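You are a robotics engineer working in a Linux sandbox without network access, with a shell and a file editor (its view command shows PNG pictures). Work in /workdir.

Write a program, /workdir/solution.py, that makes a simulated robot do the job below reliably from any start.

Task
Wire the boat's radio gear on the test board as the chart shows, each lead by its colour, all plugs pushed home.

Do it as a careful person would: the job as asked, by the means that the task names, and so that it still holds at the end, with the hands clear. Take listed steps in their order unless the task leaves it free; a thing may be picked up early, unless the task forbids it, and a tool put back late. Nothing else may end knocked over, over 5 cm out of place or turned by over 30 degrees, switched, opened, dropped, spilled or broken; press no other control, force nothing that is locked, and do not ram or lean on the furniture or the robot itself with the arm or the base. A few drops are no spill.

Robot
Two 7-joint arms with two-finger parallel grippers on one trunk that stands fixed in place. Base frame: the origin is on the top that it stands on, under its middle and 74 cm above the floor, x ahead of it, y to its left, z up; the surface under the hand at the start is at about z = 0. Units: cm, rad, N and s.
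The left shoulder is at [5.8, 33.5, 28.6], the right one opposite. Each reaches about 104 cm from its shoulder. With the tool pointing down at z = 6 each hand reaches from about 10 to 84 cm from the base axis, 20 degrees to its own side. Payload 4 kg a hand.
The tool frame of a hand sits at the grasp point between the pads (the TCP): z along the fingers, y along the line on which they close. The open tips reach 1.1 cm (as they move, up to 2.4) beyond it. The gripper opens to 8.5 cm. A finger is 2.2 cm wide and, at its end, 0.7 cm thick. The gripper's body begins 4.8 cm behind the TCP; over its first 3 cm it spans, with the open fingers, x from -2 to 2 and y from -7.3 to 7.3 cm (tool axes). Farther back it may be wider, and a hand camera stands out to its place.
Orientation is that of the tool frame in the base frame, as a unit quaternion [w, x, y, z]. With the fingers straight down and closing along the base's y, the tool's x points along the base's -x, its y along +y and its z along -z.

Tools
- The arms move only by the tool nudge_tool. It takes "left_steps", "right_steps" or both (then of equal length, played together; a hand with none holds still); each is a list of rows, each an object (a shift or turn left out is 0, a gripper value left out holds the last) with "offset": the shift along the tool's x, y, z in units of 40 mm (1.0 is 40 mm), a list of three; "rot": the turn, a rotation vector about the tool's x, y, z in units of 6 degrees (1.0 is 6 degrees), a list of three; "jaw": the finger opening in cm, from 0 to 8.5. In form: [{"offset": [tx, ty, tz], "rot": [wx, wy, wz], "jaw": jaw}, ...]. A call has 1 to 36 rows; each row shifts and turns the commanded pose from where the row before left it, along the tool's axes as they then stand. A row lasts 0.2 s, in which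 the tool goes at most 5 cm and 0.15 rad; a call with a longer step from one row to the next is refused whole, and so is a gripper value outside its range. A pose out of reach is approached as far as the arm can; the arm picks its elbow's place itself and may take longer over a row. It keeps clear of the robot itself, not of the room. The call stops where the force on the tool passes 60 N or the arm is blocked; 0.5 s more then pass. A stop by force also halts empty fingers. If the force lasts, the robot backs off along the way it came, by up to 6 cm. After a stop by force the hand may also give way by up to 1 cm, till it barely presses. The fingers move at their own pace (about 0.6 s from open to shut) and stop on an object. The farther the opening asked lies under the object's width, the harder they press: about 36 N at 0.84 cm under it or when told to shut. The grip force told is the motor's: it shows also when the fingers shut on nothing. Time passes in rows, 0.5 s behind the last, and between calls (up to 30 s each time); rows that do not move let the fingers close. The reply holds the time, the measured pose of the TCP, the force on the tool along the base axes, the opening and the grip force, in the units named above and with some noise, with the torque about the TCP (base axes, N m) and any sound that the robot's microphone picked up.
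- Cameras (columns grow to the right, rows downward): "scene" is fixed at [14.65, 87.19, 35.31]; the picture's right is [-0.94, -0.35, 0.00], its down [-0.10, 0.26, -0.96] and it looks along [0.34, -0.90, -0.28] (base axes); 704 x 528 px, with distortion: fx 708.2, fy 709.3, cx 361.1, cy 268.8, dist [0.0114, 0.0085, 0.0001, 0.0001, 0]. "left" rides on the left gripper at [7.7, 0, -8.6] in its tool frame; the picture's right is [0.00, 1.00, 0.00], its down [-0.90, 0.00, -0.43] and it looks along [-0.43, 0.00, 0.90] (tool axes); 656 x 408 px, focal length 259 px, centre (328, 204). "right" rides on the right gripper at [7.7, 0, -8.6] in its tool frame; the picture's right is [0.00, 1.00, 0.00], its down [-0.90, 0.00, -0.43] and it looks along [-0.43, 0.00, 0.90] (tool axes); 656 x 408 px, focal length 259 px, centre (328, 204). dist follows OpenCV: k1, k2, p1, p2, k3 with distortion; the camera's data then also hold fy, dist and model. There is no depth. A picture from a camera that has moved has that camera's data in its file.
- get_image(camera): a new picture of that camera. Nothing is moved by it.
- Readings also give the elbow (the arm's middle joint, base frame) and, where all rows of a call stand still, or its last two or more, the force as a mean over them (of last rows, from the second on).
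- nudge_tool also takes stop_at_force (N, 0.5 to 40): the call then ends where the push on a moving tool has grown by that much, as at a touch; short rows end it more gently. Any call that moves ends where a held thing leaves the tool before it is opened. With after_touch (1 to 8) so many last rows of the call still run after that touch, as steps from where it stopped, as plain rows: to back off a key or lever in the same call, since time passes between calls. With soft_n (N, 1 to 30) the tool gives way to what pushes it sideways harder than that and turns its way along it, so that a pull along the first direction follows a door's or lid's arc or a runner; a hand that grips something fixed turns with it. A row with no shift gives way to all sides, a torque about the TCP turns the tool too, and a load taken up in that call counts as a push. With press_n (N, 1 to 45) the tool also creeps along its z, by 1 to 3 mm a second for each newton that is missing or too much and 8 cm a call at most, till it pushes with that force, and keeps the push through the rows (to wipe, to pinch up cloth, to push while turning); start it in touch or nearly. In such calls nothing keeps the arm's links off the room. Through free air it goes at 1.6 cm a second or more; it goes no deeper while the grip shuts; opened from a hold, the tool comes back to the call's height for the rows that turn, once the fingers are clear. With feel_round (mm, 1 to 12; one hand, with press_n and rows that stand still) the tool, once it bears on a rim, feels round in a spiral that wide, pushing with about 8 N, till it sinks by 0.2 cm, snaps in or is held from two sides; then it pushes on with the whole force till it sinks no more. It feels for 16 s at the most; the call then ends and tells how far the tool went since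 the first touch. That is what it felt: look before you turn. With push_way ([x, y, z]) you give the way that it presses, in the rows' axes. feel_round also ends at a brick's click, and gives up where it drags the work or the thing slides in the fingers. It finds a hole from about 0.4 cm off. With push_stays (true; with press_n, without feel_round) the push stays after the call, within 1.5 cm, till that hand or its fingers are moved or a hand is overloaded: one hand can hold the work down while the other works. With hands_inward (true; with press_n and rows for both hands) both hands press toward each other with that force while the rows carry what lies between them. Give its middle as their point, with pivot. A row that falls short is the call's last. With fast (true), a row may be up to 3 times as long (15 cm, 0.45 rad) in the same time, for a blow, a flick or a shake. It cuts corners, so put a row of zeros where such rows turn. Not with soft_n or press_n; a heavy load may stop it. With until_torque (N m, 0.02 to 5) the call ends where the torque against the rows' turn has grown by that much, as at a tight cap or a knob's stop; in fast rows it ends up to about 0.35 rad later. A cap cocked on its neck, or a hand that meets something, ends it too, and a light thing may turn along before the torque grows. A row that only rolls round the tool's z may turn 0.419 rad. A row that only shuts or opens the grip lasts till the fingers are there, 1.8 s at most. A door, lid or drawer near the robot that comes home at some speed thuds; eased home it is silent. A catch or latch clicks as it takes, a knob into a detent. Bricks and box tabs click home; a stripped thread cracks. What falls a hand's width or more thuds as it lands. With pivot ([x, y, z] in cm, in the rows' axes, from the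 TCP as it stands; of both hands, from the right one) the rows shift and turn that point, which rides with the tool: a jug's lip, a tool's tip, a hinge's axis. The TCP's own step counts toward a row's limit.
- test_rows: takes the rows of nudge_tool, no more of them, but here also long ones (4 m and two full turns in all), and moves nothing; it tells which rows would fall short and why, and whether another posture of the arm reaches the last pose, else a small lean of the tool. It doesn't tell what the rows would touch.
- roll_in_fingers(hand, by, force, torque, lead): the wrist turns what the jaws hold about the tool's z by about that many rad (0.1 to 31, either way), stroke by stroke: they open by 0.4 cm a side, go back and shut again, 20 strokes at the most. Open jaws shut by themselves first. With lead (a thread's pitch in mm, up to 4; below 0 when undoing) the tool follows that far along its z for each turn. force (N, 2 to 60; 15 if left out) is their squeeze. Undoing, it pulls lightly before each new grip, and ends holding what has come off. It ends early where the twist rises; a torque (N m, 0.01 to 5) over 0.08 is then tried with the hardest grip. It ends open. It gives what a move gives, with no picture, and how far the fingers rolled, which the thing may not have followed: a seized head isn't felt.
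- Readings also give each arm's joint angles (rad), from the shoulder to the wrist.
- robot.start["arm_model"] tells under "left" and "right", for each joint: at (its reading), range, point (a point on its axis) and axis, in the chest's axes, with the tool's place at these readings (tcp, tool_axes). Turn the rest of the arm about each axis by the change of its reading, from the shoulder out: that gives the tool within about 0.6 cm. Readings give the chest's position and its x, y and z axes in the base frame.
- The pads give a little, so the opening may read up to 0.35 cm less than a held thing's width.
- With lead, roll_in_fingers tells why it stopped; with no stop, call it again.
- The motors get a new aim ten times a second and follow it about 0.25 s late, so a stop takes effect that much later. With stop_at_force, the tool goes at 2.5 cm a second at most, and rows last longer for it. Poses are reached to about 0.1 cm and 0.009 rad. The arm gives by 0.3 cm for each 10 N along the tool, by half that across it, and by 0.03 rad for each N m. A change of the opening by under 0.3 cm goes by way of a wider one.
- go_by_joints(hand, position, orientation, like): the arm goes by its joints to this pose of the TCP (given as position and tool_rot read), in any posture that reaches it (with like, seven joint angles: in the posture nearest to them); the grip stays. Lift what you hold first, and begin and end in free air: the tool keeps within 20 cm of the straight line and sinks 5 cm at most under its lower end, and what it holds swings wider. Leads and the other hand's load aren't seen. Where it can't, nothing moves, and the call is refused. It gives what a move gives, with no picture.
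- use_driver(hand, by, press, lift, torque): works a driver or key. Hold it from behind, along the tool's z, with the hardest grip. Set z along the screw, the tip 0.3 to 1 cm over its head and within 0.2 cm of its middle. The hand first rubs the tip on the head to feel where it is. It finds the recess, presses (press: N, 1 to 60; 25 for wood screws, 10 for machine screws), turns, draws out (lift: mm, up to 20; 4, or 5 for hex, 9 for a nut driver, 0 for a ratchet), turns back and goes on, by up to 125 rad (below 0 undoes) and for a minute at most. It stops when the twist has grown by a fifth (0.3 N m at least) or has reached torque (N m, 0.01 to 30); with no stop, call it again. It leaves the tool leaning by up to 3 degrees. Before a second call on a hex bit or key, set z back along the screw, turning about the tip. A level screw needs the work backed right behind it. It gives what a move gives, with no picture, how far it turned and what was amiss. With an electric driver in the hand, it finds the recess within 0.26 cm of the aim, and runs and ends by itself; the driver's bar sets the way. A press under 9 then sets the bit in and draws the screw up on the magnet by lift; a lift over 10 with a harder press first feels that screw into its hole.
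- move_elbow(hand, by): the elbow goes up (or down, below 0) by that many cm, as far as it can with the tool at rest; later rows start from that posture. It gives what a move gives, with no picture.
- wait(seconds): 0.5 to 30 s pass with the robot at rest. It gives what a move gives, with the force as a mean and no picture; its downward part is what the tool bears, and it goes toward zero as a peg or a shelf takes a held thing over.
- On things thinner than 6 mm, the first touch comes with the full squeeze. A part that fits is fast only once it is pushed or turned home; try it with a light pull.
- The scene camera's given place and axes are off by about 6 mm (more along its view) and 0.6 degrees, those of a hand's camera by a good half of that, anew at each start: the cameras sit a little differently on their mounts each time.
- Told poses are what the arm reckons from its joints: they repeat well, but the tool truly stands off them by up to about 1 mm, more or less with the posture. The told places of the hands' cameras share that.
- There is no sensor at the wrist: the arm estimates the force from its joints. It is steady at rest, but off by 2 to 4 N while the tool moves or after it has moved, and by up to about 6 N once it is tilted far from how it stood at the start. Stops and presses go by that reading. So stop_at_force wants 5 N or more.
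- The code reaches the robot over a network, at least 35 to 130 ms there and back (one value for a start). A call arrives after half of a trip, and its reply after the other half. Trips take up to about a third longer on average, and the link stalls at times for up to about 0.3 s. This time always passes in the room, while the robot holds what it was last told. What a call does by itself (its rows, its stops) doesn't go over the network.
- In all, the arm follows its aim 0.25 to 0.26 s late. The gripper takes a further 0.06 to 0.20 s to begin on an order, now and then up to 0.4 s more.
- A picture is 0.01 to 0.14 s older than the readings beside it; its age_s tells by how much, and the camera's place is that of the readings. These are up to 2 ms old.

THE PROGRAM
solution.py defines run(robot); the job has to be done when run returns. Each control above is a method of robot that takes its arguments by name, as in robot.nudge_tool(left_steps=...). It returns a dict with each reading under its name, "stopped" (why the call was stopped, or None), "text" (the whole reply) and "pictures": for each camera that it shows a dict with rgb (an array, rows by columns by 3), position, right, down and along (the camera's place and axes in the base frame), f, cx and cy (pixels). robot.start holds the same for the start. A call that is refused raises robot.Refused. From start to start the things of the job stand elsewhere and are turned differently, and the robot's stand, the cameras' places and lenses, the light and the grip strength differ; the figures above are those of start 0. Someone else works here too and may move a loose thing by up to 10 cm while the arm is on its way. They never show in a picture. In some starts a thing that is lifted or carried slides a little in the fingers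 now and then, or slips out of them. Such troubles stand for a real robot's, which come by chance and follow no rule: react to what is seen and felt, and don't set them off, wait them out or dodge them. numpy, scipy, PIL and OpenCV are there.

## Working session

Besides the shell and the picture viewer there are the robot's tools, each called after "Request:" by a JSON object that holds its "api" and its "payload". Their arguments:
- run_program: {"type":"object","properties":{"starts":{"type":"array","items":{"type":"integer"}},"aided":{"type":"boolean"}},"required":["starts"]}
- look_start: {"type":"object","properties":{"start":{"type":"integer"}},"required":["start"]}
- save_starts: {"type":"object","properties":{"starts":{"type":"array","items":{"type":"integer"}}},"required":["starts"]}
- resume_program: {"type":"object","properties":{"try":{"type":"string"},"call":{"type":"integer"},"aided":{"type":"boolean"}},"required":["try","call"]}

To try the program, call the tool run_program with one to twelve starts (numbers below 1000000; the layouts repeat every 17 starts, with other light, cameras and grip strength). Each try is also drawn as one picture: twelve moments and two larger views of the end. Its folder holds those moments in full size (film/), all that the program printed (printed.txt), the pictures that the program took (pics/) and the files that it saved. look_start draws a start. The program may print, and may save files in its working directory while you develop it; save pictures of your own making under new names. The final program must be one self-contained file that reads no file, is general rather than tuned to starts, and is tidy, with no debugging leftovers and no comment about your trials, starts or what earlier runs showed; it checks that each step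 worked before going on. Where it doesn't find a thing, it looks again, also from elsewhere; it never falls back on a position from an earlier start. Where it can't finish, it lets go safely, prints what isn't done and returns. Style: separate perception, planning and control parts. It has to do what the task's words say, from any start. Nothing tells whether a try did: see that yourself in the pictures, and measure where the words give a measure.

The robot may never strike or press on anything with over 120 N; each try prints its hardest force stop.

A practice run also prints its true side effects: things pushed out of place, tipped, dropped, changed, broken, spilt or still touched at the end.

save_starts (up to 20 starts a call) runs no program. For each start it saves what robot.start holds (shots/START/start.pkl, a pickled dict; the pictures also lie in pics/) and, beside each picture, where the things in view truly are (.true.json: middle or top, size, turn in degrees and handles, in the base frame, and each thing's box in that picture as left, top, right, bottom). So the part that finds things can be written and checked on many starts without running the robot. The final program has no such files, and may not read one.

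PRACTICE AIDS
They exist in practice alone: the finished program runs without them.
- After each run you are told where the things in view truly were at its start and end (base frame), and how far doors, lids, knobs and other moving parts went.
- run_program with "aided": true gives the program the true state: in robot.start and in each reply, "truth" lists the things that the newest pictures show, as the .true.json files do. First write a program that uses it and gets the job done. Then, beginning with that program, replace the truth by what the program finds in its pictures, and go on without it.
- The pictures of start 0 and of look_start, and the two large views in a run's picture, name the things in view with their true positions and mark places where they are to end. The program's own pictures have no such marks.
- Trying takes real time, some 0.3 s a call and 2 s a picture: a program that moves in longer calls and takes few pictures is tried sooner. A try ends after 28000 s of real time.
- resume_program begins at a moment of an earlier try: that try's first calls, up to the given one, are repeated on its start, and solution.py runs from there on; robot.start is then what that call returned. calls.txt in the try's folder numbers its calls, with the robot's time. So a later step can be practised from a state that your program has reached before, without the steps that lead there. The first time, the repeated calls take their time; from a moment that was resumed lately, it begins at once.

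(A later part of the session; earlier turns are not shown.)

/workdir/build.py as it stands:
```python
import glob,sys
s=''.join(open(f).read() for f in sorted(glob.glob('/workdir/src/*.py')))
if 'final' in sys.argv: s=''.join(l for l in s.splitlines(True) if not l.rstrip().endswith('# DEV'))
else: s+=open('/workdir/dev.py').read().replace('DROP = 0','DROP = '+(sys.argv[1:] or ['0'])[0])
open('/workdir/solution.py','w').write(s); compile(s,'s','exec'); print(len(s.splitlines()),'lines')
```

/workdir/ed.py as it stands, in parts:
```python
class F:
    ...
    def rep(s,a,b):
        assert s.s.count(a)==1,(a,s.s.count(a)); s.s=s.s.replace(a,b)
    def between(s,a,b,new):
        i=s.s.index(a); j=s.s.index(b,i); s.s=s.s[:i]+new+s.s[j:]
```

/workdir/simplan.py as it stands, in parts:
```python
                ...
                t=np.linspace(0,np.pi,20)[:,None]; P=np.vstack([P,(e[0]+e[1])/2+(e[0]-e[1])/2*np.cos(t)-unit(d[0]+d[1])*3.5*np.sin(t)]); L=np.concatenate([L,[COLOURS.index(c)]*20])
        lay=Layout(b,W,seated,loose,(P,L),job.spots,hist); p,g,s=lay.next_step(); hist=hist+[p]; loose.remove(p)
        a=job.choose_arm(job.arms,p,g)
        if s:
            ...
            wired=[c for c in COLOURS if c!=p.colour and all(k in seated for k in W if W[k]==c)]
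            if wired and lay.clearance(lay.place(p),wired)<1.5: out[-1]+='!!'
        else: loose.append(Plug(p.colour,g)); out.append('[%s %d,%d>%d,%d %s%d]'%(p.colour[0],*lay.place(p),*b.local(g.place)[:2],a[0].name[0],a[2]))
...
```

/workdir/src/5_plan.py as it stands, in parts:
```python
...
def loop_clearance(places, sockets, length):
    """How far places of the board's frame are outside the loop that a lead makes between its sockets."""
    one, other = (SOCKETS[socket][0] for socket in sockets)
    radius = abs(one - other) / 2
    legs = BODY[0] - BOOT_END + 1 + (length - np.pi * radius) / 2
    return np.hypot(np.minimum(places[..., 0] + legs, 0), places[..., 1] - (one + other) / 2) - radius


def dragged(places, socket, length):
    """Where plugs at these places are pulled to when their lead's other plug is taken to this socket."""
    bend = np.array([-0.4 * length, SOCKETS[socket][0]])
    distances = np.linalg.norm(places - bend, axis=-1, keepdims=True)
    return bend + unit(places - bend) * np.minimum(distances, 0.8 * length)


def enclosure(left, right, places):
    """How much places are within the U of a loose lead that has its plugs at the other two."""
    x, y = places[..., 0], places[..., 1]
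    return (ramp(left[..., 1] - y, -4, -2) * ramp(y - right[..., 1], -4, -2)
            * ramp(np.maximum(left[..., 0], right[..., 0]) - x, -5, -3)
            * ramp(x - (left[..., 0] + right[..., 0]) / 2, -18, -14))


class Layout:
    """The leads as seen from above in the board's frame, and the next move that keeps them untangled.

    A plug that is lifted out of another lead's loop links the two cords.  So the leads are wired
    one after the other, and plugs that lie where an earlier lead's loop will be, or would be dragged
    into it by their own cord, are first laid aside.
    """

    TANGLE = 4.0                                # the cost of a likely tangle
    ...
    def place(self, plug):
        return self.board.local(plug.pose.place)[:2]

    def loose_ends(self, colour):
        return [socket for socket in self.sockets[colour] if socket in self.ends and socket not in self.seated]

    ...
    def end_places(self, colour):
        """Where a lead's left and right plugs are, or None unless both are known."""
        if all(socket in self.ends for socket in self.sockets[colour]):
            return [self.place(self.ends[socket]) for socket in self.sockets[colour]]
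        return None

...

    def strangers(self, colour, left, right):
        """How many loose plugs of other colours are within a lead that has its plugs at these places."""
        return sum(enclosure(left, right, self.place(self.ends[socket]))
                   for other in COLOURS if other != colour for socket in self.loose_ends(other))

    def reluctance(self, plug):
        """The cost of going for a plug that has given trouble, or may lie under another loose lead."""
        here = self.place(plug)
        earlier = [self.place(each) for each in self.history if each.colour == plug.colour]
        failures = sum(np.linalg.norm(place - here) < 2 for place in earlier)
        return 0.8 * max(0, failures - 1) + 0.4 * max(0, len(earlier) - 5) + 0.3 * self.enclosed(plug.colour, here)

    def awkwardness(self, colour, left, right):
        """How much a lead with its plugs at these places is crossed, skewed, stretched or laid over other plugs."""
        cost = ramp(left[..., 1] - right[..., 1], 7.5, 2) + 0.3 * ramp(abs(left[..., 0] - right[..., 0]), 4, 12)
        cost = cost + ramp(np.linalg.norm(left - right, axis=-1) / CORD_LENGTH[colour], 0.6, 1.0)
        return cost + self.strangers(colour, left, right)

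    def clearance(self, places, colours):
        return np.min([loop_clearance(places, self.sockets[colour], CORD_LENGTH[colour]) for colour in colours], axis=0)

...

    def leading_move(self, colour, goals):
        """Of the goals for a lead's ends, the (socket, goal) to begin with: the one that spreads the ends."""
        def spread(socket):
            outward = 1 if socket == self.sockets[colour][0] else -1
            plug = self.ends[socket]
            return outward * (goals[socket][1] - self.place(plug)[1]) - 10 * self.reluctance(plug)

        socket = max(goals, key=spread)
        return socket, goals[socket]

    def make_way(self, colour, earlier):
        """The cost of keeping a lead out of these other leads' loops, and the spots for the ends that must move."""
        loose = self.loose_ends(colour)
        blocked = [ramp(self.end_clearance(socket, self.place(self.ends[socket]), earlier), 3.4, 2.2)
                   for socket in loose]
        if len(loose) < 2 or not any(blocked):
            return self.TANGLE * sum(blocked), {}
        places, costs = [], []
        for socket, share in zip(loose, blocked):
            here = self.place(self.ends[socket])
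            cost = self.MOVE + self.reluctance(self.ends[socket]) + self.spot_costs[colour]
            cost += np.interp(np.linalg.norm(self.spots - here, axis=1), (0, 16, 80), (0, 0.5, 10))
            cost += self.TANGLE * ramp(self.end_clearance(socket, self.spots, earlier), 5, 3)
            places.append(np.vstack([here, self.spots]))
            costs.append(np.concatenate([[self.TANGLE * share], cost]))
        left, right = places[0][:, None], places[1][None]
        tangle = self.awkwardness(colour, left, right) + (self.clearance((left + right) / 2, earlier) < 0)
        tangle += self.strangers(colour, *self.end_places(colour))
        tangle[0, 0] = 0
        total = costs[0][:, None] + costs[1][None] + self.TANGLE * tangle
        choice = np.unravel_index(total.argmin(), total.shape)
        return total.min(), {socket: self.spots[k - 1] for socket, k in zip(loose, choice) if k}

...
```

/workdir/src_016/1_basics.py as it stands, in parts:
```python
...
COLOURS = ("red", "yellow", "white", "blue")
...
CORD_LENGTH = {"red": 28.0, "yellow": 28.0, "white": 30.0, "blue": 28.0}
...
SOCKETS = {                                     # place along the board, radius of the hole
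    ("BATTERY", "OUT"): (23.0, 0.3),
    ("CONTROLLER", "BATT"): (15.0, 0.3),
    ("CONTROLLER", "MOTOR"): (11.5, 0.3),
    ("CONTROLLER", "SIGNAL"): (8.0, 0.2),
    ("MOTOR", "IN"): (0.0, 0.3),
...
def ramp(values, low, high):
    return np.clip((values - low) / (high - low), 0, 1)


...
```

View /workdir/v/a.png

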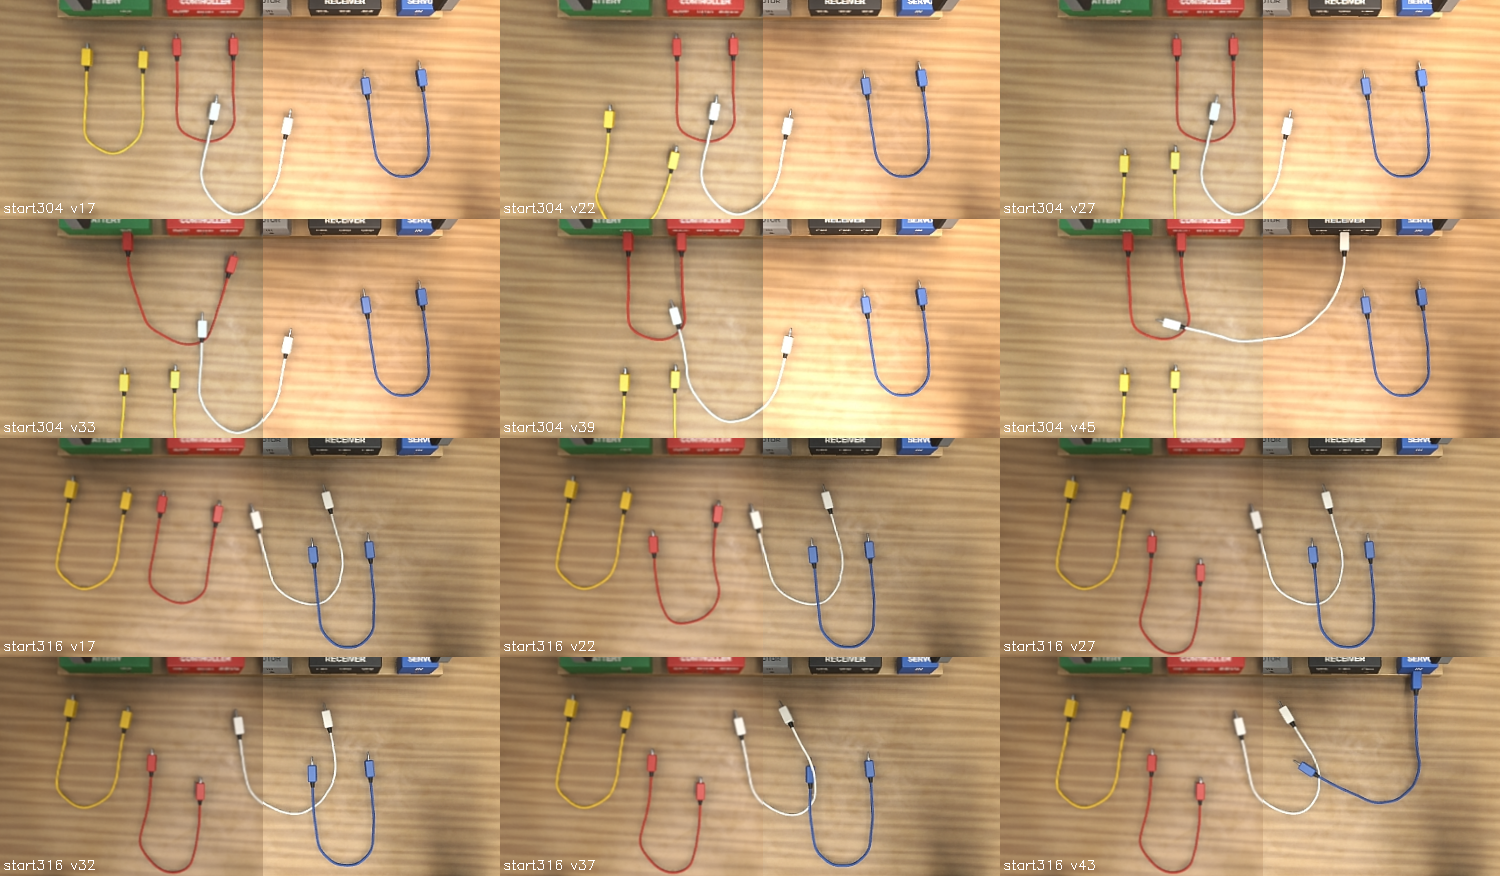

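```bash
cd /workdir && cat > /tmp/e.py <<'EOF'
import sys; sys.path.insert(0,'/workdir')
from ed import F
with F('src/5_plan.py') as f:
    f.between('    def clearance(self, places, colours):','    def leading_move(', '''    def clearance(self, places, colour):
        return loop_clearance(places, self.sockets[colour], CORD_LENGTH[colour])

    def link_cost(self, *colours):
        """The cost of linking two leads: the farther apart their sockets are, the harder the cords pull."""
        lefts, rights = zip(*([SOCKETS[socket][0] for socket in self.sockets[colour]] for colour in colours))
        return self.TANGLE * max(1, (max(rights) - min(lefts)) / 3.5)

    def end_risk(self, socket, places, earlier, safe, unsafe):
        """The cost of a lead's end lying at these places, or being dragged from them, in other leads' loops."""
        colour = self.ends[socket].colour
        other_end = next(each for each in self.sockets[colour] if each != socket)
        later = places if other_end in self.seated else dragged(places, other_end, CORD_LENGTH[colour])
        clearances = {other: self.clearance(np.array([places, later]), other).min(axis=0) for other in earlier}
        return np.max([self.link_cost(colour, other) * ramp(clearance, safe, unsafe)
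                       for other, clearance in clearances.items()], axis=0)

''')
    f.between('        blocked = [ramp(self.end_clearance','        total = costs[0]','''        risks = [self.end_risk(socket, self.place(self.ends[socket]), earlier, 3.4, 2.2) for socket in loose]
        if len(loose) < 2 or not any(risks):
            return sum(risks), {}
        places, costs = [], []
        for socket, risk in zip(loose, risks):
            here = self.place(self.ends[socket])
            cost = self.MOVE + self.reluctance(self.ends[socket]) + self.spot_costs[colour]
            cost += np.interp(np.linalg.norm(self.spots - here, axis=1), (0, 16, 80), (0, 0.5, 10))
            cost += self.end_risk(socket, self.spots, earlier, 5, 3)
            places.append(np.vstack([here, self.spots]))
            costs.append(np.concatenate([[risk], cost]))
        left, right = places[0][:, None], places[1][None]
        astride = np.any([self.clearance((left + right) / 2, other) < 0 for other in earlier], axis=0)
        tangle = self.awkwardness(colour, left, right) + astride + self.strangers(colour, *self.end_places(colour))
        tangle[0, 0] = 0
''')
with F('simplan.py') as f:
    f.rep("lay.clearance(lay.place(p),wired)<1.5","min(lay.clearance(lay.place(p),w) for w in wired)<1.5")
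    f.rep("hist=hist+[p]; loose.remove(p)","hist=hist+[p]; loose.remove(p)\n        if not out: out.append(' '.join('%s=%.1f'%(''.join(c[0] for c in o),v) for o,v,_ in sorted((x for k,x in off.SCORES.items() if isinstance(k,tuple) and len(k)==3 and k[0] in lay.ends.values()),key=lambda x:x[1]) if o[-1]=='blue')+' |')")
EOF
python3 /tmp/e.py && python3 build.py && python3 simplan.py
```

```text
1511 lines
0 8 wyrb=2.2 yrwb=3.5 ywrb=3.5 rwyb=4.1 rywb=5.3 wryb=5.7 | [r -6,17>-15,16 r0] [r -5,8>-19,8 r0] W8 W-11 Y0 Y11 R23 R15 B-7 B-21 2.8s
1 8 wyrb=2.3 yrwb=3.7 ywrb=3.7 rwyb=4.9 rywb=6.2 wryb=6.7 | [r -5,14>-16,14 r0] [r -8,5>-21,5 r0] W8 W-11 Y0 Y11 R23 R15 B-7 B-21 2.7s
2 8 wyrb=0.0 yrwb=1.0 ywrb=1.0 rwyb=7.9 wryb=7.9 rywb=8.9 | W-11 W8 B-7 B-21 Y0 Y11 R15 R23 1.0s
3 8 wyrb=0.0 yrwb=1.3 ywrb=1.3 rwyb=8.0 wryb=8.0 rywb=9.3 | W8 W-11 B-7 B-21 Y0 Y11 R15 R23 0.9s
4 8 wyrb=2.1 yrwb=3.5 ywrb=3.5 rwyb=5.5 rywb=6.9 wryb=7.1 | [r -6,15>-15,16 r0] [r -9,6>-20,9 r0] W8 W-11 Y0 Y11 R23 R15 B-7 B-21 2.5s
5 8 wyrb=2.0 rwyb=4.9 yrwb=6.0 ywrb=6.0 wryb=6.0 rywb=8.9 | [r -7,8>-20,9 r0] W8 W-11 Y0 Y11 R23 R15 B-7 B-21 1.2s
6 8 rwyb=1.4 rywb=2.4 yrwb=5.0 wyrb=6.8 ywrb=7.7 wryb=8.1 | [y -18,21>-22,22 r0] R23 R15 W8 W-11 Y0 Y11 B-7 B-21 1.9s
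7 8 rwyb=3.6 rywb=4.5 wyrb=7.6 yrwb=8.6 ywrb=8.6 wryb=11.2 | [y -14,22>-22,23 r0] [y -15,13>-23,16 r0] R23 R15 W8 W-11 Y0 Y11 B-7 B-21 2.7s
8 8 wyrb=2.1 yrwb=3.1 ywrb=3.1 rwyb=5.3 rywb=6.3 wryb=6.5 | [r -9,16>-15,16 r0] [r -8,7>-20,9 r0] W8 W-11 Y0 Y11 R23 R15 B-7 B-21 2.5s
9 8 wyrb=1.9 yrwb=3.3 ywrb=3.3 rwyb=5.2 rywb=6.6 wryb=6.6 | [r -11,16>-15,19 r0] [r -6,9>-18,12 r0] W8 W-11 Y0 Y11 R23 R15 B-7 B-21 2.4s
10 8 wyrb=4.0 rwyb=7.3 yrwb=8.0 ywrb=8.0 wryb=8.5 rywb=11.3 | [r -7,18>-13,19 r0] [r -9,9>-18,11 r0] [b -14,-14>-8,-22 l0] W8 W-11 Y0 Y11 R23 R15 B-21 B-7 4.8s
11 8 wyrb=1.7 yrwb=3.0 ywrb=3.0 rwyb=8.3 wryb=8.9 rywb=9.6 | [r -9,9>-20,9 r0] W8 W-11 Y0 Y11 R23 R15 B-7 B-21 1.6s
12 8 wyrb=2.0 yrwb=3.4 ywrb=3.4 rwyb=4.8 wryb=6.2 rywb=6.3 | [r -10,14>-15,16 r0] [r -10,5>-20,8 r0] W8 W-11 Y0 Y11 R23 R15 B-7 B-21 3.2s
13 8 rwyb=5.9 yrwb=8.0 rywb=8.5 wyrb=9.0 ywrb=11.6 wryb=13.5 | [y -8,22>-22,16 r0] B-21 B-7 R23 [y -5,30>-22,23 r0] R15 W-11 W8 Y0 Y11 3.9s
14 8 wyrb=2.3 yrwb=5.0 ywrb=5.1 rwyb=5.3 wryb=7.3 rywb=8.0 | [r -10,7>-21,6 r0] W8 W-11 Y0 Y11 R23 R15 B-7 B-21 1.7s
15 8 rwyb=3.5 rywb=5.2 yrwb=6.0 wyrb=8.0 ywrb=10.0 wryb=11.5 | [y -6,21>-23,16 r0] B-7 B-21 R23 [y -6,30>-23,24 l0] R15 W-11 W8 Y0 Y11 2.6s
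16 8 rwyb=2.9 rywb=4.0 yrwb=5.0 wyrb=6.4 ywrb=7.4 wryb=9.4 | [y -15,21>-23,21 r0] R23 R15 W8 W-11 Y0 Y11 B-7 B-21 2.2s
```

```bash
cd /workdir && cat > /tmp/e.py <<'EOF'
import sys; sys.path.insert(0,'/workdir')
from ed import F
with F('src/5_plan.py') as f:
    f.between('def enclosure(left, right, places):','class Layout:', '''def enclosure(left, right, places, margin=3.0):
    """How much places are within, or by a margin beside, the U of a loose lead with its plugs at the other two."""
    x, y = places[..., 0], places[..., 1]
    return (ramp(left[..., 1] + margin - y, -1, 1) * ramp(y - right[..., 1] + margin, -1, 1)
            * ramp(np.maximum(left[..., 0], right[..., 0]) + margin - x, -2, 0)
            * ramp(x - (left[..., 0] + right[..., 0]) / 2, -18, -14))


''')
    f.between('    def strangers(self','    def reluctance(','''    def strangers(self, colour):
        """Where the loose plugs of the other leads are."""
        return [self.place(self.ends[end]) for other in COLOURS if other != colour for end in self.loose_ends(other)]

    def pinned(self, colour):
        """How much other leads lie across a loose lead."""
        return sum(enclosure(*self.end_places(colour), place, margin=0.5) for place in self.strangers(colour))

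''')
    f.rep("return cost + self.strangers(colour, left, right)","return cost + sum(enclosure(left, right, place) for place in self.strangers(colour))")
    f.rep("self.strangers(colour, *self.end_places(colour))","self.pinned(colour)")
EOF
python3 /tmp/e.py && python3 build.py && python3 simplan.py
```

```text
1514 lines
0 8 wyrb=2.2 yrwb=3.5 ywrb=3.5 rwyb=4.1 rywb=5.3 wryb=5.7 | [r -6,17>-15,16 r0] [r -5,8>-19,8 r0] W8 W-11 Y0 Y11 R23 R15 B-7 B-21 3.0s
1 8 wyrb=2.3 yrwb=3.7 ywrb=3.7 rwyb=4.9 rywb=6.2 wryb=6.7 | [r -5,14>-16,14 r0] [r -8,5>-21,5 r0] W8 W-11 Y0 Y11 R23 R15 B-7 B-21 3.0s
2 8 wyrb=0.0 yrwb=1.0 ywrb=1.0 rwyb=5.9 wryb=5.9 rywb=6.9 | W-11 W8 B-7 B-21 Y0 Y11 R15 R23 1.2s
3 8 wyrb=0.0 yrwb=1.3 ywrb=1.3 rwyb=8.0 wryb=8.0 rywb=9.3 | W8 W-11 B-7 B-21 Y0 Y11 R15 R23 1.0s
4 8 wyrb=2.1 yrwb=3.5 ywrb=3.5 rwyb=5.5 rywb=6.9 wryb=7.1 | [r -6,15>-15,16 r0] [r -9,6>-20,9 r0] W8 W-11 Y0 Y11 R23 R15 B-7 B-21 2.7s
5 8 wyrb=2.0 yrwb=4.0 ywrb=4.0 rwyb=4.9 wryb=6.0 rywb=7.0 | [r -7,8>-20,9 r0] W8 W-11 Y0 Y11 R23 R15 B-7 B-21 1.2s
6 8 rwyb=1.4 rywb=2.4 yrwb=5.0 wyrb=6.1 ywrb=7.1 wryb=7.5 | [y -18,21>-22,22 r0] R23 R15 W8 W-11 Y0 Y11 B-7 B-21 1.9s
7 8 rwyb=3.6 rywb=4.5 wyrb=7.6 yrwb=8.6 ywrb=8.6 wryb=11.2 | [y -14,22>-22,23 r0] [y -15,13>-23,16 r0] R23 R15 W8 W-11 Y0 Y11 B-7 B-21 2.7s
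8 8 wyrb=2.1 yrwb=3.1 ywrb=3.1 rwyb=5.3 rywb=6.3 wryb=6.5 | [r -9,16>-15,16 r0] [r -8,7>-20,9 r0] W8 W-11 Y0 Y11 R23 R15 B-7 B-21 2.5s
9 8 wyrb=1.9 yrwb=3.3 ywrb=3.3 rwyb=5.2 rywb=6.6 wryb=6.6 | [r -11,16>-15,19 r0] [r -6,9>-18,12 r0] W8 W-11 Y0 Y11 R23 R15 B-7 B-21 2.5s
10 8 wyrb=4.0 rwyb=7.3 yrwb=8.0 ywrb=8.0 wryb=8.5 rywb=11.3 | [r -7,18>-13,19 r0] [r -9,9>-18,11 r0] [b -14,-14>-8,-22 l0] [b -15,-5>-11,-15 l0] W8 W-11 Y0 Y11 R23 R15 B-7 B-21 5.4s
11 8 wyrb=1.7 yrwb=3.0 ywrb=3.0 rwyb=8.3 wryb=8.9 rywb=9.6 | [r -9,9>-20,9 r0] W8 W-11 Y0 Y11 R23 R15 B-7 B-21 1.7s
12 8 wyrb=2.0 yrwb=3.4 ywrb=3.4 rwyb=4.8 wryb=6.2 rywb=6.3 | [r -10,14>-15,16 r0] [r -10,5>-20,8 r0] W8 W-11 Y0 Y11 R23 R15 B-7 B-21 3.0s
13 8 rwyb=5.9 yrwb=8.0 rywb=8.5 wyrb=9.0 ywrb=11.6 wryb=13.5 | [y -8,22>-22,16 r0] [y -5,30>-22,23 r0] R23 R15 B-21 B-7 W-11 W8 Y0 Y11 3.8s
14 8 wyrb=2.3 yrwb=4.2 ywrb=4.3 rwyb=5.3 rywb=7.2 wryb=7.3 | [r -10,7>-21,6 r0] W8 W-11 Y0 Y11 R23 R15 B-7 B-21 1.7s
15 8 rwyb=3.5 rywb=5.2 yrwb=6.0 wyrb=8.0 ywrb=10.0 wryb=11.5 | [y -6,21>-23,16 r0] [y -6,30>-23,24 l0] R23 R15 W-11 W8 Y0 Y11 B-7 B-21 2.3s
16 8 rwyb=2.3 rywb=3.4 yrwb=5.0 wyrb=6.4 ywrb=7.4 wryb=8.8 | [y -15,21>-23,21 r0] R23 R15 W8 W-11 Y0 Y11 B-7 B-21 2.3s
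```

Request:
{"api": "run_program", "payload": {"starts": [330,336,339,338,333,328,329,334,325,326,337,323]}}

```text
start 330: the program ran to its end; ended at 510 s after 282 calls; force stops 0; side effects: none; picture: runs/017_start330/film.png
truly, at the start (base frame, cm): red lead middle [28.0, 12.7, 0.3]; red plug middle [36.9, 15.8, 0.7], turned -87.0 degrees; red plug middle [37.3, 6.9, 0.7], turned -87.0 degrees; yellow lead middle [20.2, 20.7, 0.4]; yellow plug middle [30.2, 24.2, 0.7], turned -96.0 degrees; yellow plug middle [29.3, 15.2, 0.7], turned -96.0 degrees; white lead middle [24.2, 1.2, 0.3]; white plug middle [35.9, 1.8, 0.7], turned -118.0 degrees; white plug middle [30.3, -8.8, 0.7], turned -118.0 degrees; blue lead middle [28.1, -22.0, 0.3]; blue plug middle [37.6, -16.8, 0.7], turned -86.0 degrees; blue plug middle [38.3, -25.8, 0.7], turned -86.0 degrees; wiring chart middle [64.9, 10.7, 13.3], turned -89.0 degrees
truly, at the end (base frame, cm): red lead middle [34.3, 22.8, 1.4]; red plug middle [43.2, 25.0, 3.0], turned -90.0 degrees; red plug middle [43.2, 17.0, 2.9], turned -90.0 degrees; yellow lead middle [33.8, 7.7, 1.6]; yellow plug middle [43.0, 13.5, 3.1], turned -90.0 degrees; yellow plug middle [43.2, 2.0, 3.0], turned -90.0 degrees; white lead middle [34.2, 0.5, 1.4]; white plug middle [43.4, 10.0, 3.0], turned -90.0 degrees; white plug middle [43.4, -9.0, 3.0], turned -89.0 degrees; blue lead middle [34.0, -12.7, 1.5]; blue plug middle [43.4, -5.7, 3.0], turned -90.0 degrees; blue plug middle [43.4, -19.8, 3.0], turned -90.0 degrees; wiring chart middle [64.9, 10.7, 13.3], turned -89.0 degrees; lantern glazing middle [38.0, -42.5, 2.0], turned -90.0 degrees

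start 336: the program ran to its end; ended at 484 s after 274 calls; force stops 0; side effects: none; picture: runs/017_start336/film.png
truly, at the start (base frame, cm): red lead middle [28.0, 1.8, 0.3]; red plug middle [37.0, 7.5, 0.7], turned -83.0 degrees; red plug middle [38.1, -1.4, 0.7], turned -83.0 degrees; yellow lead middle [28.4, 21.9, 0.3]; yellow plug middle [38.9, 22.9, 0.7], turned -110.0 degrees; yellow plug middle [35.9, 14.4, 0.7], turned -110.0 degrees; white lead middle [17.2, -5.0, 0.3]; white plug middle [27.2, 1.1, 0.7], turned -89.0 degrees; white plug middle [27.3, -10.9, 0.7], turned -89.0 degrees; blue lead middle [22.7, -22.8, 0.3]; blue plug middle [30.3, -15.2, 0.7], turned -69.0 degrees; blue plug middle [33.5, -23.6, 0.7], turned -69.0 degrees; wiring chart middle [63.9, -4.0, 13.3], turned -90.0 degrees; lantern glazing middle [38.0, -52.5, 2.0], turned -90.0 degrees; chimney pot middle [46.0, -55.5, 0.9], turned -90.0 degrees
truly, at the end (base frame, cm): red lead middle [33.7, 10.9, 1.5]; red plug middle [43.2, 15.0, 3.0], turned -90.0 degrees; red plug middle [43.2, 7.0, 3.0], turned -90.0 degrees; yellow lead middle [33.9, -2.2, 1.5]; yellow plug middle [43.2, 3.5, 3.0], turned -90.0 degrees; yellow plug middle [43.2, -8.0, 3.0], turned -90.0 degrees; white lead middle [34.2, -9.5, 1.5]; white plug middle [43.4, 0.0, 3.0], turned -90.0 degrees; white plug middle [43.4, -19.0, 3.0], turned -90.0 degrees; blue lead middle [34.0, -22.7, 1.5]; blue plug middle [43.4, -15.7, 3.0], turned -90.0 degrees; blue plug middle [43.4, -29.8, 3.0], turned -90.0 degrees; wiring chart middle [63.9, -4.0, 13.3], turned -90.0 degrees; lantern glazing middle [38.0, -52.5, 2.0], turned -90.0 degrees

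start 339: the program ran to its end; ended at 486 s after 260 calls; force stops 0; side effects: none; picture: runs/017_start339/film.png
truly, at the start (base frame, cm): red lead middle [25.0, 13.5, 0.3]; red plug middle [34.2, 18.9, 0.7], turned -85.0 degrees; red plug middle [35.0, 9.9, 0.7], turned -85.0 degrees; yellow lead middle [19.7, 18.0, 0.4]; yellow plug middle [28.9, 23.2, 0.7], turned -85.0 degrees; yellow plug middle [29.5, 14.1, 0.7], turned -86.0 degrees; white lead middle [20.6, -1.3, 0.3]; white plug middle [30.6, 4.8, 0.7], turned -90.0 degrees; white plug middle [30.7, -7.2, 0.7], turned -90.0 degrees; blue lead middle [26.2, -15.3, 0.3]; blue plug middle [36.7, -17.6, 0.7], turned -127.0 degrees; blue plug middle [31.4, -24.8, 0.7], turned -127.0 degrees; wiring chart middle [63.4, 1.3, 13.3], turned -89.0 degrees
truly, at the end (base frame, cm): red lead middle [33.7, 21.1, 1.5]; red plug middle [43.2, 25.0, 3.0], turned -90.0 degrees; red plug middle [43.2, 17.0, 3.0], turned -90.0 degrees; yellow lead middle [33.8, 7.7, 1.5]; yellow plug middle [43.2, 13.5, 3.0], turned -90.0 degrees; yellow plug middle [43.1, 2.0, 2.9], turned -90.0 degrees; white lead middle [34.2, 0.5, 1.4]; white plug middle [43.4, 10.0, 3.0], turned -90.0 degrees; white plug middle [43.4, -9.0, 3.0], turned -90.0 degrees; blue lead middle [34.0, -12.6, 1.5]; blue plug middle [43.4, -5.7, 3.0], turned -90.0 degrees; blue plug middle [43.4, -19.8, 3.0], turned -90.0 degrees; wiring chart middle [63.4, 1.3, 13.3], turned -89.0 degrees; lantern glazing middle [38.0, -42.5, 2.0], turned -90.0 degrees

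start 338: the program ran to its end; ended at 510 s after 274 calls; force stops 0; side effects: none; picture: runs/017_start338/film.png
truly, at the start (base frame, cm): red lead middle [30.4, 13.1, 0.3]; red plug middle [39.9, 17.8, 0.7], turned -89.0 degrees; red plug middle [40.1, 8.8, 0.7], turned -89.0 degrees; yellow lead middle [28.6, 28.0, 0.3]; yellow plug middle [38.3, 32.1, 0.7], turned -92.0 degrees; yellow plug middle [38.0, 23.1, 0.7], turned -92.0 degrees; white lead middle [18.9, 7.9, 0.3]; white plug middle [30.0, 11.7, 0.7], turned -101.0 degrees; white plug middle [27.6, 0.0, 0.7], turned -101.0 degrees; blue lead middle [24.9, -18.4, 0.3]; blue plug middle [33.9, -12.5, 0.7], turned -82.0 degrees; blue plug middle [35.2, -21.4, 0.7], turned -82.0 degrees; wiring chart middle [63.8, 10.5, 13.3], turned -89.0 degrees
truly, at the end (base frame, cm): red lead middle [33.7, 20.9, 1.5]; red plug middle [43.2, 25.0, 3.0], turned -90.0 degrees; red plug middle [43.2, 17.0, 3.0], turned -90.0 degrees; yellow lead middle [33.9, 7.8, 1.5]; yellow plug middle [43.2, 13.5, 3.0], turned -90.0 degrees; yellow plug middle [43.2, 2.0, 3.0], turned -90.0 degrees; white lead middle [34.2, 0.5, 1.4]; white plug middle [43.4, 10.0, 3.0], turned -90.0 degrees; white plug middle [43.4, -9.0, 3.0], turned -90.0 degrees; blue lead middle [34.0, -12.7, 1.6]; blue plug middle [43.4, -5.7, 3.0], turned -90.0 degrees; blue plug middle [43.4, -19.8, 3.0], turned -90.0 degrees; wiring chart middle [63.8, 10.5, 13.3], turned -89.0 degrees; lantern glazing middle [38.0, -42.5, 2.0], turned -90.0 degrees

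start 333: the program ran to its end; ended at 556 s after 312 calls; force stops 0; side effects: none; picture: runs/017_start333/film.png
truly, at the start (base frame, cm): red lead middle [26.7, 12.4, 0.3]; red plug middle [36.9, 15.2, 0.7], turned -100.0 degrees; red plug middle [35.4, 6.3, 0.7], turned -100.0 degrees; yellow lead middle [29.0, 27.3, 0.3]; yellow plug middle [39.3, 29.7, 0.7], turned -102.0 degrees; yellow plug middle [37.5, 20.9, 0.7], turned -102.0 degrees; white lead middle [26.6, -8.1, 0.3]; white plug middle [34.7, 0.3, 0.7], turned -75.0 degrees; white plug middle [37.8, -11.2, 0.7], turned -75.0 degrees; blue lead middle [19.8, -14.4, 0.4]; blue plug middle [29.2, -9.0, 0.7], turned -84.0 degrees; blue plug middle [30.0, -18.0, 0.7], turned -84.0 degrees; wiring chart middle [64.6, -0.3, 13.3], turned -90.0 degrees
truly, at the end (base frame, cm): red lead middle [33.7, 16.1, 1.5]; red plug middle [43.2, 20.0, 3.0], turned -90.0 degrees; red plug middle [43.2, 12.0, 3.0], turned -90.0 degrees; yellow lead middle [33.9, 2.8, 1.6]; yellow plug middle [43.2, 8.5, 3.0], turned -90.0 degrees; yellow plug middle [43.2, -3.0, 3.0], turned -90.0 degrees; white lead middle [34.2, -4.5, 1.4]; white plug middle [43.4, 5.0, 3.0], turned -90.0 degrees; white plug middle [43.4, -14.0, 3.0], turned -90.0 degrees; blue lead middle [34.0, -17.7, 1.6]; blue plug middle [43.4, -10.7, 3.0], turned -90.0 degrees; blue plug middle [43.4, -24.8, 3.0], turned -90.0 degrees; wiring chart middle [64.6, -0.3, 13.3], turned -90.0 degrees; lantern glazing middle [38.0, -47.5, 2.0], turned -90.0 degrees

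start 328: the program ran to its end; ended at 468 s after 257 calls; force stops 0; side effects: none; picture: runs/017_start328/film.png
truly, at the start (base frame, cm): red lead middle [21.6, 16.3, 0.3]; red plug middle [28.8, 24.1, 0.7], turned -68.0 degrees; red plug middle [32.1, 15.7, 0.7], turned -68.0 degrees; yellow lead middle [21.8, 32.5, 0.3]; yellow plug middle [31.0, 37.7, 0.7], turned -85.0 degrees; yellow plug middle [31.7, 28.8, 0.7], turned -85.0 degrees; white lead middle [21.6, 0.1, 0.3]; white plug middle [30.0, 8.2, 0.7], turned -76.0 degrees; white plug middle [32.9, -3.5, 0.7], turned -76.0 degrees; blue lead middle [14.1, -11.6, 0.3]; blue plug middle [23.5, -6.3, 0.7], turned -85.0 degrees; blue plug middle [24.2, -15.3, 0.7], turned -85.0 degrees; wiring chart middle [58.7, 5.4, 13.3], turned -88.0 degrees
truly, at the end (base frame, cm): red lead middle [28.7, 26.0, 1.5]; red plug middle [38.2, 30.0, 3.0], turned -90.0 degrees; red plug middle [38.2, 22.0, 3.0], turned -90.0 degrees; yellow lead middle [28.9, 12.7, 1.5]; yellow plug middle [38.2, 18.5, 3.0], turned -90.0 degrees; yellow plug middle [38.2, 7.0, 3.0], turned -90.0 degrees; white lead middle [29.2, 5.7, 1.4]; white plug middle [38.4, 15.0, 3.0], turned -90.0 degrees; white plug middle [38.4, -4.0, 3.0], turned -90.0 degrees; blue lead middle [29.0, -7.6, 1.5]; blue plug middle [38.4, -0.7, 3.0], turned -90.0 degrees; blue plug middle [38.4, -14.8, 3.0], turned -90.0 degrees; wiring chart middle [58.7, 5.4, 13.3], turned -88.0 degrees; lantern glazing middle [33.0, -37.5, 2.0], turned -90.0 degrees

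start 329: the program ran to its end; ended at 466 s after 255 calls; force stops 0; side effects: none; picture: runs/017_start329/film.png
truly, at the start (base frame, cm): red lead middle [24.3, 10.5, 0.3]; red plug middle [34.1, 14.5, 0.7], turned -93.0 degrees; red plug middle [33.6, 5.5, 0.7], turned -93.0 degrees; yellow lead middle [12.5, 11.7, 0.3]; yellow plug middle [20.8, 18.2, 0.7], turned -77.0 degrees; yellow plug middle [22.9, 9.4, 0.7], turned -77.0 degrees; white lead middle [16.4, -4.0, 0.3]; white plug middle [27.8, -1.3, 0.7], turned -108.0 degrees; white plug middle [24.2, -12.8, 0.7], turned -107.0 degrees; blue lead middle [13.6, -18.3, 0.3]; blue plug middle [24.4, -19.3, 0.7], turned -120.0 degrees; blue plug middle [19.9, -27.1, 0.7], turned -120.0 degrees; wiring chart middle [58.6, 2.1, 13.3], turned -91.0 degrees; lantern glazing middle [33.0, -47.5, 2.0], turned -90.0 degrees; chimney pot middle [41.0, -50.5, 0.9], turned -90.0 degrees; wide tower ring middle [23.0, -47.0, 1.6], turned -90.0 degrees
truly, at the end (base frame, cm): red lead middle [28.7, 16.0, 1.5]; red plug middle [38.2, 20.0, 3.0], turned -90.0 degrees; red plug middle [38.2, 12.0, 3.0], turned -90.0 degrees; yellow lead middle [28.8, 2.7, 1.6]; yellow plug middle [38.2, 8.5, 3.0], turned -90.0 degrees; yellow plug middle [38.2, -3.0, 3.0], turned -90.0 degrees; white lead middle [29.2, -4.5, 1.4]; white plug middle [38.4, 5.0, 3.0], turned -90.0 degrees; white plug middle [38.4, -14.0, 3.0], turned -90.0 degrees; blue lead middle [29.0, -17.6, 1.5]; blue plug middle [38.4, -10.7, 3.0], turned -90.0 degrees; blue plug middle [38.4, -24.8, 3.0], turned -90.0 degrees; wiring chart middle [58.6, 2.1, 13.3], turned -91.0 degrees; lantern glazing middle [33.0, -47.5, 2.0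], turned -90.0 degrees

start 334: the program ran to its end; ended at 495 s after 277 calls; force stops 0; side effects: none; picture: runs/017_start334/film.png
truly, at the start (base frame, cm): red lead middle [19.4, 13.1, 0.4]; red plug middle [27.6, 19.9, 0.7], turned -76.0 degrees; red plug middle [29.8, 11.1, 0.7], turned -76.0 degrees; yellow lead middle [25.5, 21.6, 0.3]; yellow plug middle [35.4, 25.4, 0.7], turned -94.0 degrees; yellow plug middle [34.8, 16.4, 0.7], turned -94.0 degrees; white lead middle [21.5, -0.1, 0.3]; white plug middle [32.9, 2.4, 0.7], turned -108.0 degrees; white plug middle [29.1, -9.0, 0.7], turned -108.0 degrees; blue lead middle [19.0, -26.0, 0.3]; blue plug middle [25.9, -17.7, 0.7], turned -64.0 degrees; blue plug middle [29.9, -25.9, 0.7], turned -64.0 degrees; wiring chart middle [58.7, 9.4, 13.3], turned -91.0 degrees
truly, at the end (base frame, cm): red lead middle [28.7, 21.0, 1.5]; red plug middle [38.2, 25.0, 3.0], turned -90.0 degrees; red plug middle [38.2, 17.0, 3.0], turned -90.0 degrees; yellow lead middle [28.9, 7.9, 1.5]; yellow plug middle [38.2, 13.5, 3.0], turned -90.0 degrees; yellow plug middle [38.2, 2.0, 3.0], turned -90.0 degrees; white lead middle [29.2, 0.5, 1.4]; white plug middle [38.4, 10.0, 3.0], turned -90.0 degrees; white plug middle [38.4, -9.0, 3.0], turned -90.0 degrees; blue lead middle [29.0, -12.6, 1.5]; blue plug middle [38.4, -5.7, 3.0], turned -90.0 degrees; blue plug middle [38.4, -19.8, 3.0], turned -90.0 degrees; wiring chart middle [58.7, 9.4, 13.3], turned -91.0 degrees; lantern glazing middle [33.0, -42.5, 2.0], turned -90.0 degrees

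start 325: the program ran to its end; ended at 405 s after 236 calls; force stops 0; side effects: none; picture: runs/017_start325/film.png
truly, at the start (base frame, cm): red lead middle [28.2, 12.6, 0.3]; red plug middle [38.0, 16.7, 0.7], turned -92.0 degrees; red plug middle [37.6, 7.7, 0.7], turned -92.0 degrees; yellow lead middle [23.4, 22.8, 0.4]; yellow plug middle [34.0, 22.6, 0.7], turned -116.0 degrees; yellow plug middle [30.0, 14.6, 0.7], turned -117.0 degrees; white lead middle [21.3, -3.7, 0.3]; white plug middle [33.0, -4.2, 0.7], turned -123.0 degrees; white plug middle [26.4, -14.3, 0.7], turned -123.0 degrees; blue lead middle [24.5, -25.8, 0.3]; blue plug middle [35.1, -23.5, 0.7], turned -103.0 degrees; blue plug middle [33.1, -32.3, 0.7], turned -103.0 degrees; wiring chart middle [64.2, -6.2, 13.3], turned -90.0 degrees
truly, at the end (base frame, cm): red lead middle [33.7, 10.9, 1.5]; red plug middle [43.2, 15.0, 3.0], turned -90.0 degrees; red plug middle [43.2, 7.0, 3.0], turned -90.0 degrees; yellow lead middle [33.8, -2.3, 1.5]; yellow plug middle [43.2, 3.5, 3.0], turned -90.0 degrees; yellow plug middle [43.2, -8.0, 3.0], turned -90.0 degrees; white lead middle [34.2, -9.5, 1.4]; white plug middle [43.4, 0.0, 3.0], turned -90.0 degrees; white plug middle [43.4, -19.0, 3.0], turned -90.0 degrees; blue lead middle [34.0, -22.7, 1.5]; blue plug middle [43.4, -15.7, 3.0], turned -90.0 degrees; blue plug middle [43.4, -29.8, 3.0], turned -90.0 degrees; wiring chart middle [64.2, -6.2, 13.3], turned -90.0 degrees; lantern glazing middle [38.0, -52.5, 2.0], turned -90.0 degrees

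start 326: the program ran to its end; ended at 555 s after 303 calls; force stops 0; side effects: none; picture: runs/017_start326/film.png
truly, at the start (base frame, cm): red lead middle [29.0, 29.5, 0.3]; red plug middle [39.5, 33.0, 0.7], turned -95.0 degrees; red plug middle [37.3, 22.2, 0.7], turned -106.0 degrees; yellow lead middle [28.3, 34.4, 0.4]; yellow plug middle [37.2, 38.6, 0.7], turned -92.0 degrees; yellow plug middle [38.6, 31.4, 0.7], turned -85.0 degrees; white lead middle [28.1, 5.7, 0.3]; white plug middle [39.7, 7.1, 0.7], turned -114.0 degrees; white plug middle [34.8, -3.9, 0.7], turned -114.0 degrees; blue lead middle [21.2, -16.3, 0.3]; blue plug middle [30.7, -11.1, 0.7], turned -86.0 degrees; blue plug middle [31.3, -20.1, 0.7], turned -86.0 degrees; wiring chart middle [63.2, 13.2, 13.3], turned -90.0 degrees
truly, at the end (base frame, cm): red lead middle [33.7, 26.0, 1.5]; red plug middle [43.2, 30.0, 3.0], turned -90.0 degrees; red plug middle [43.2, 22.0, 3.0], turned -90.0 degrees; yellow lead middle [33.9, 12.7, 1.6]; yellow plug middle [43.2, 18.5, 3.0], turned -90.0 degrees; yellow plug middle [43.2, 7.0, 3.0], turned -90.0 degrees; white lead middle [34.2, 5.5, 1.4]; white plug middle [43.4, 15.0, 3.0], turned -90.0 degrees; white plug middle [43.4, -4.0, 3.0], turned -90.0 degrees; blue lead middle [34.0, -7.7, 1.5]; blue plug middle [43.4, -0.7, 3.0], turned -90.0 degrees; blue plug middle [43.4, -14.8, 3.0], turned -90.0 degrees; wiring chart middle [63.2, 13.2, 13.3], turned -90.0 degrees; lantern glazing middle [38.0, -37.5, 2.0], turned -90.0 degrees
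The yellow lead needs another look: stopped in row 11 (left hand): the force on the tool changed by as much as was asked; the commanded pose now lies on the row's line, as far along as the tool got.

start 337: the program ran to its end; ended at 594 s after 336 calls; force stops 0; side effects: none; picture: runs/017_start337/film.png
truly, at the start (base frame, cm): red lead middle [27.9, 18.4, 0.4]; red plug middle [38.5, 17.7, 0.7], turned -118.0 degrees; red plug middle [34.1, 9.8, 0.7], turned -119.0 degrees; yellow lead middle [28.6, 25.2, 0.4]; yellow plug middle [35.1, 33.5, 0.7], turned -62.0 degrees; yellow plug middle [39.3, 25.5, 0.7], turned -64.0 degrees; white lead middle [26.3, -2.3, 0.3]; white plug middle [36.7, 3.1, 0.7], turned -93.0 degrees; white plug middle [35.9, -8.9, 0.7], turned -93.0 degrees; blue lead middle [27.5, -17.8, 0.3]; blue plug middle [36.9, -12.5, 0.7], turned -85.0 degrees; blue plug middle [37.6, -21.4, 0.7], turned -85.0 degrees; wiring chart middle [64.0, 0.2, 13.3], turned -90.0 degrees
truly, at the end (base frame, cm): red lead middle [33.7, 21.1, 1.4]; red plug middle [43.2, 25.0, 3.0], turned -90.0 degrees; red plug middle [43.2, 17.0, 3.0], turned -90.0 degrees; yellow lead middle [33.9, 7.7, 1.5]; yellow plug middle [43.2, 13.5, 3.0], turned -90.0 degrees; yellow plug middle [43.2, 2.0, 3.0], turned -90.0 degrees; white lead middle [34.2, 0.5, 1.4]; white plug middle [43.4, 10.0, 3.0], turned -90.0 degrees; white plug middle [43.4, -9.0, 3.0], turned -90.0 degrees; blue lead middle [34.0, -12.7, 1.5]; blue plug middle [43.4, -5.7, 3.0], turned -90.0 degrees; blue plug middle [43.4, -19.8, 3.0], turned -90.0 degrees; wiring chart middle [64.0, 0.2, 13.3], turned -90.0 degrees; lantern glazing middle [38.0, -42.5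, 2.0], turned -90.0 degrees

start 323: the program ran to its end; ended at 660 s after 355 calls; force stops 0; side effects: none; picture: runs/017_start323/film.png
truly, at the start (base frame, cm): red lead middle [29.0, 14.0, 0.3]; red plug middle [38.2, 19.2, 0.7], turned -86.0 degrees; red plug middle [38.9, 10.2, 0.7], turned -86.0 degrees; yellow lead middle [25.7, 31.0, 0.3]; yellow plug middle [35.9, 33.9, 0.7], turned -99.0 degrees; yellow plug middle [34.4, 25.0, 0.7], turned -99.0 degrees; white lead middle [22.5, -4.8, 0.4]; white plug middle [31.5, 3.1, 0.7], turned -78.0 degrees; white plug middle [33.2, -8.4, 0.7], turned -75.0 degrees; blue lead middle [23.6, -12.7, 0.4]; blue plug middle [34.1, -14.6, 0.7], turned -123.0 degrees; blue plug middle [29.6, -21.6, 0.7], turned -123.0 degrees; wiring chart middle [63.7, 17.3, 13.3], turned -91.0 degrees; lantern glazing middle [38.0, -42.5, 2.0], turned -90.0 degrees; chimney pot middle [46.0, -45.5, 0.9], turned -90.0 degrees; wide tower ring middle [28.0, -42.0, 1.6], turned -90.0 degrees
truly, at the end (base frame, cm): red lead middle [33.7, 21.0, 1.5]; red plug middle [43.2, 25.0, 3.0], turned -90.0 degrees; red plug middle [43.2, 17.0, 3.0], turned -90.0 degrees; yellow lead middle [33.8, 7.8, 1.6]; yellow plug middle [43.2, 13.5, 3.0], turned -90.0 degrees; yellow plug middle [43.2, 2.0, 3.0], turned -91.0 degrees; white lead middle [34.2, 0.5, 1.4]; white plug middle [43.4, 10.0, 3.0], turned -90.0 degrees; white plug middle [43.4, -9.0, 3.0], turned -90.0 degrees; blue lead middle [34.0, -12.6, 1.6]; blue plug middle [43.4, -5.7, 3.0], turned -90.0 degrees; blue plug middle [43.4, -19.8, 3.0], turned -90.0 degrees; wiring chart middle [63.7, 17.3, 13.3], turned -91.0 degrees; lantern glazing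 middle [38.0, -42.5, 2.0], turned -90.0 degrees
```

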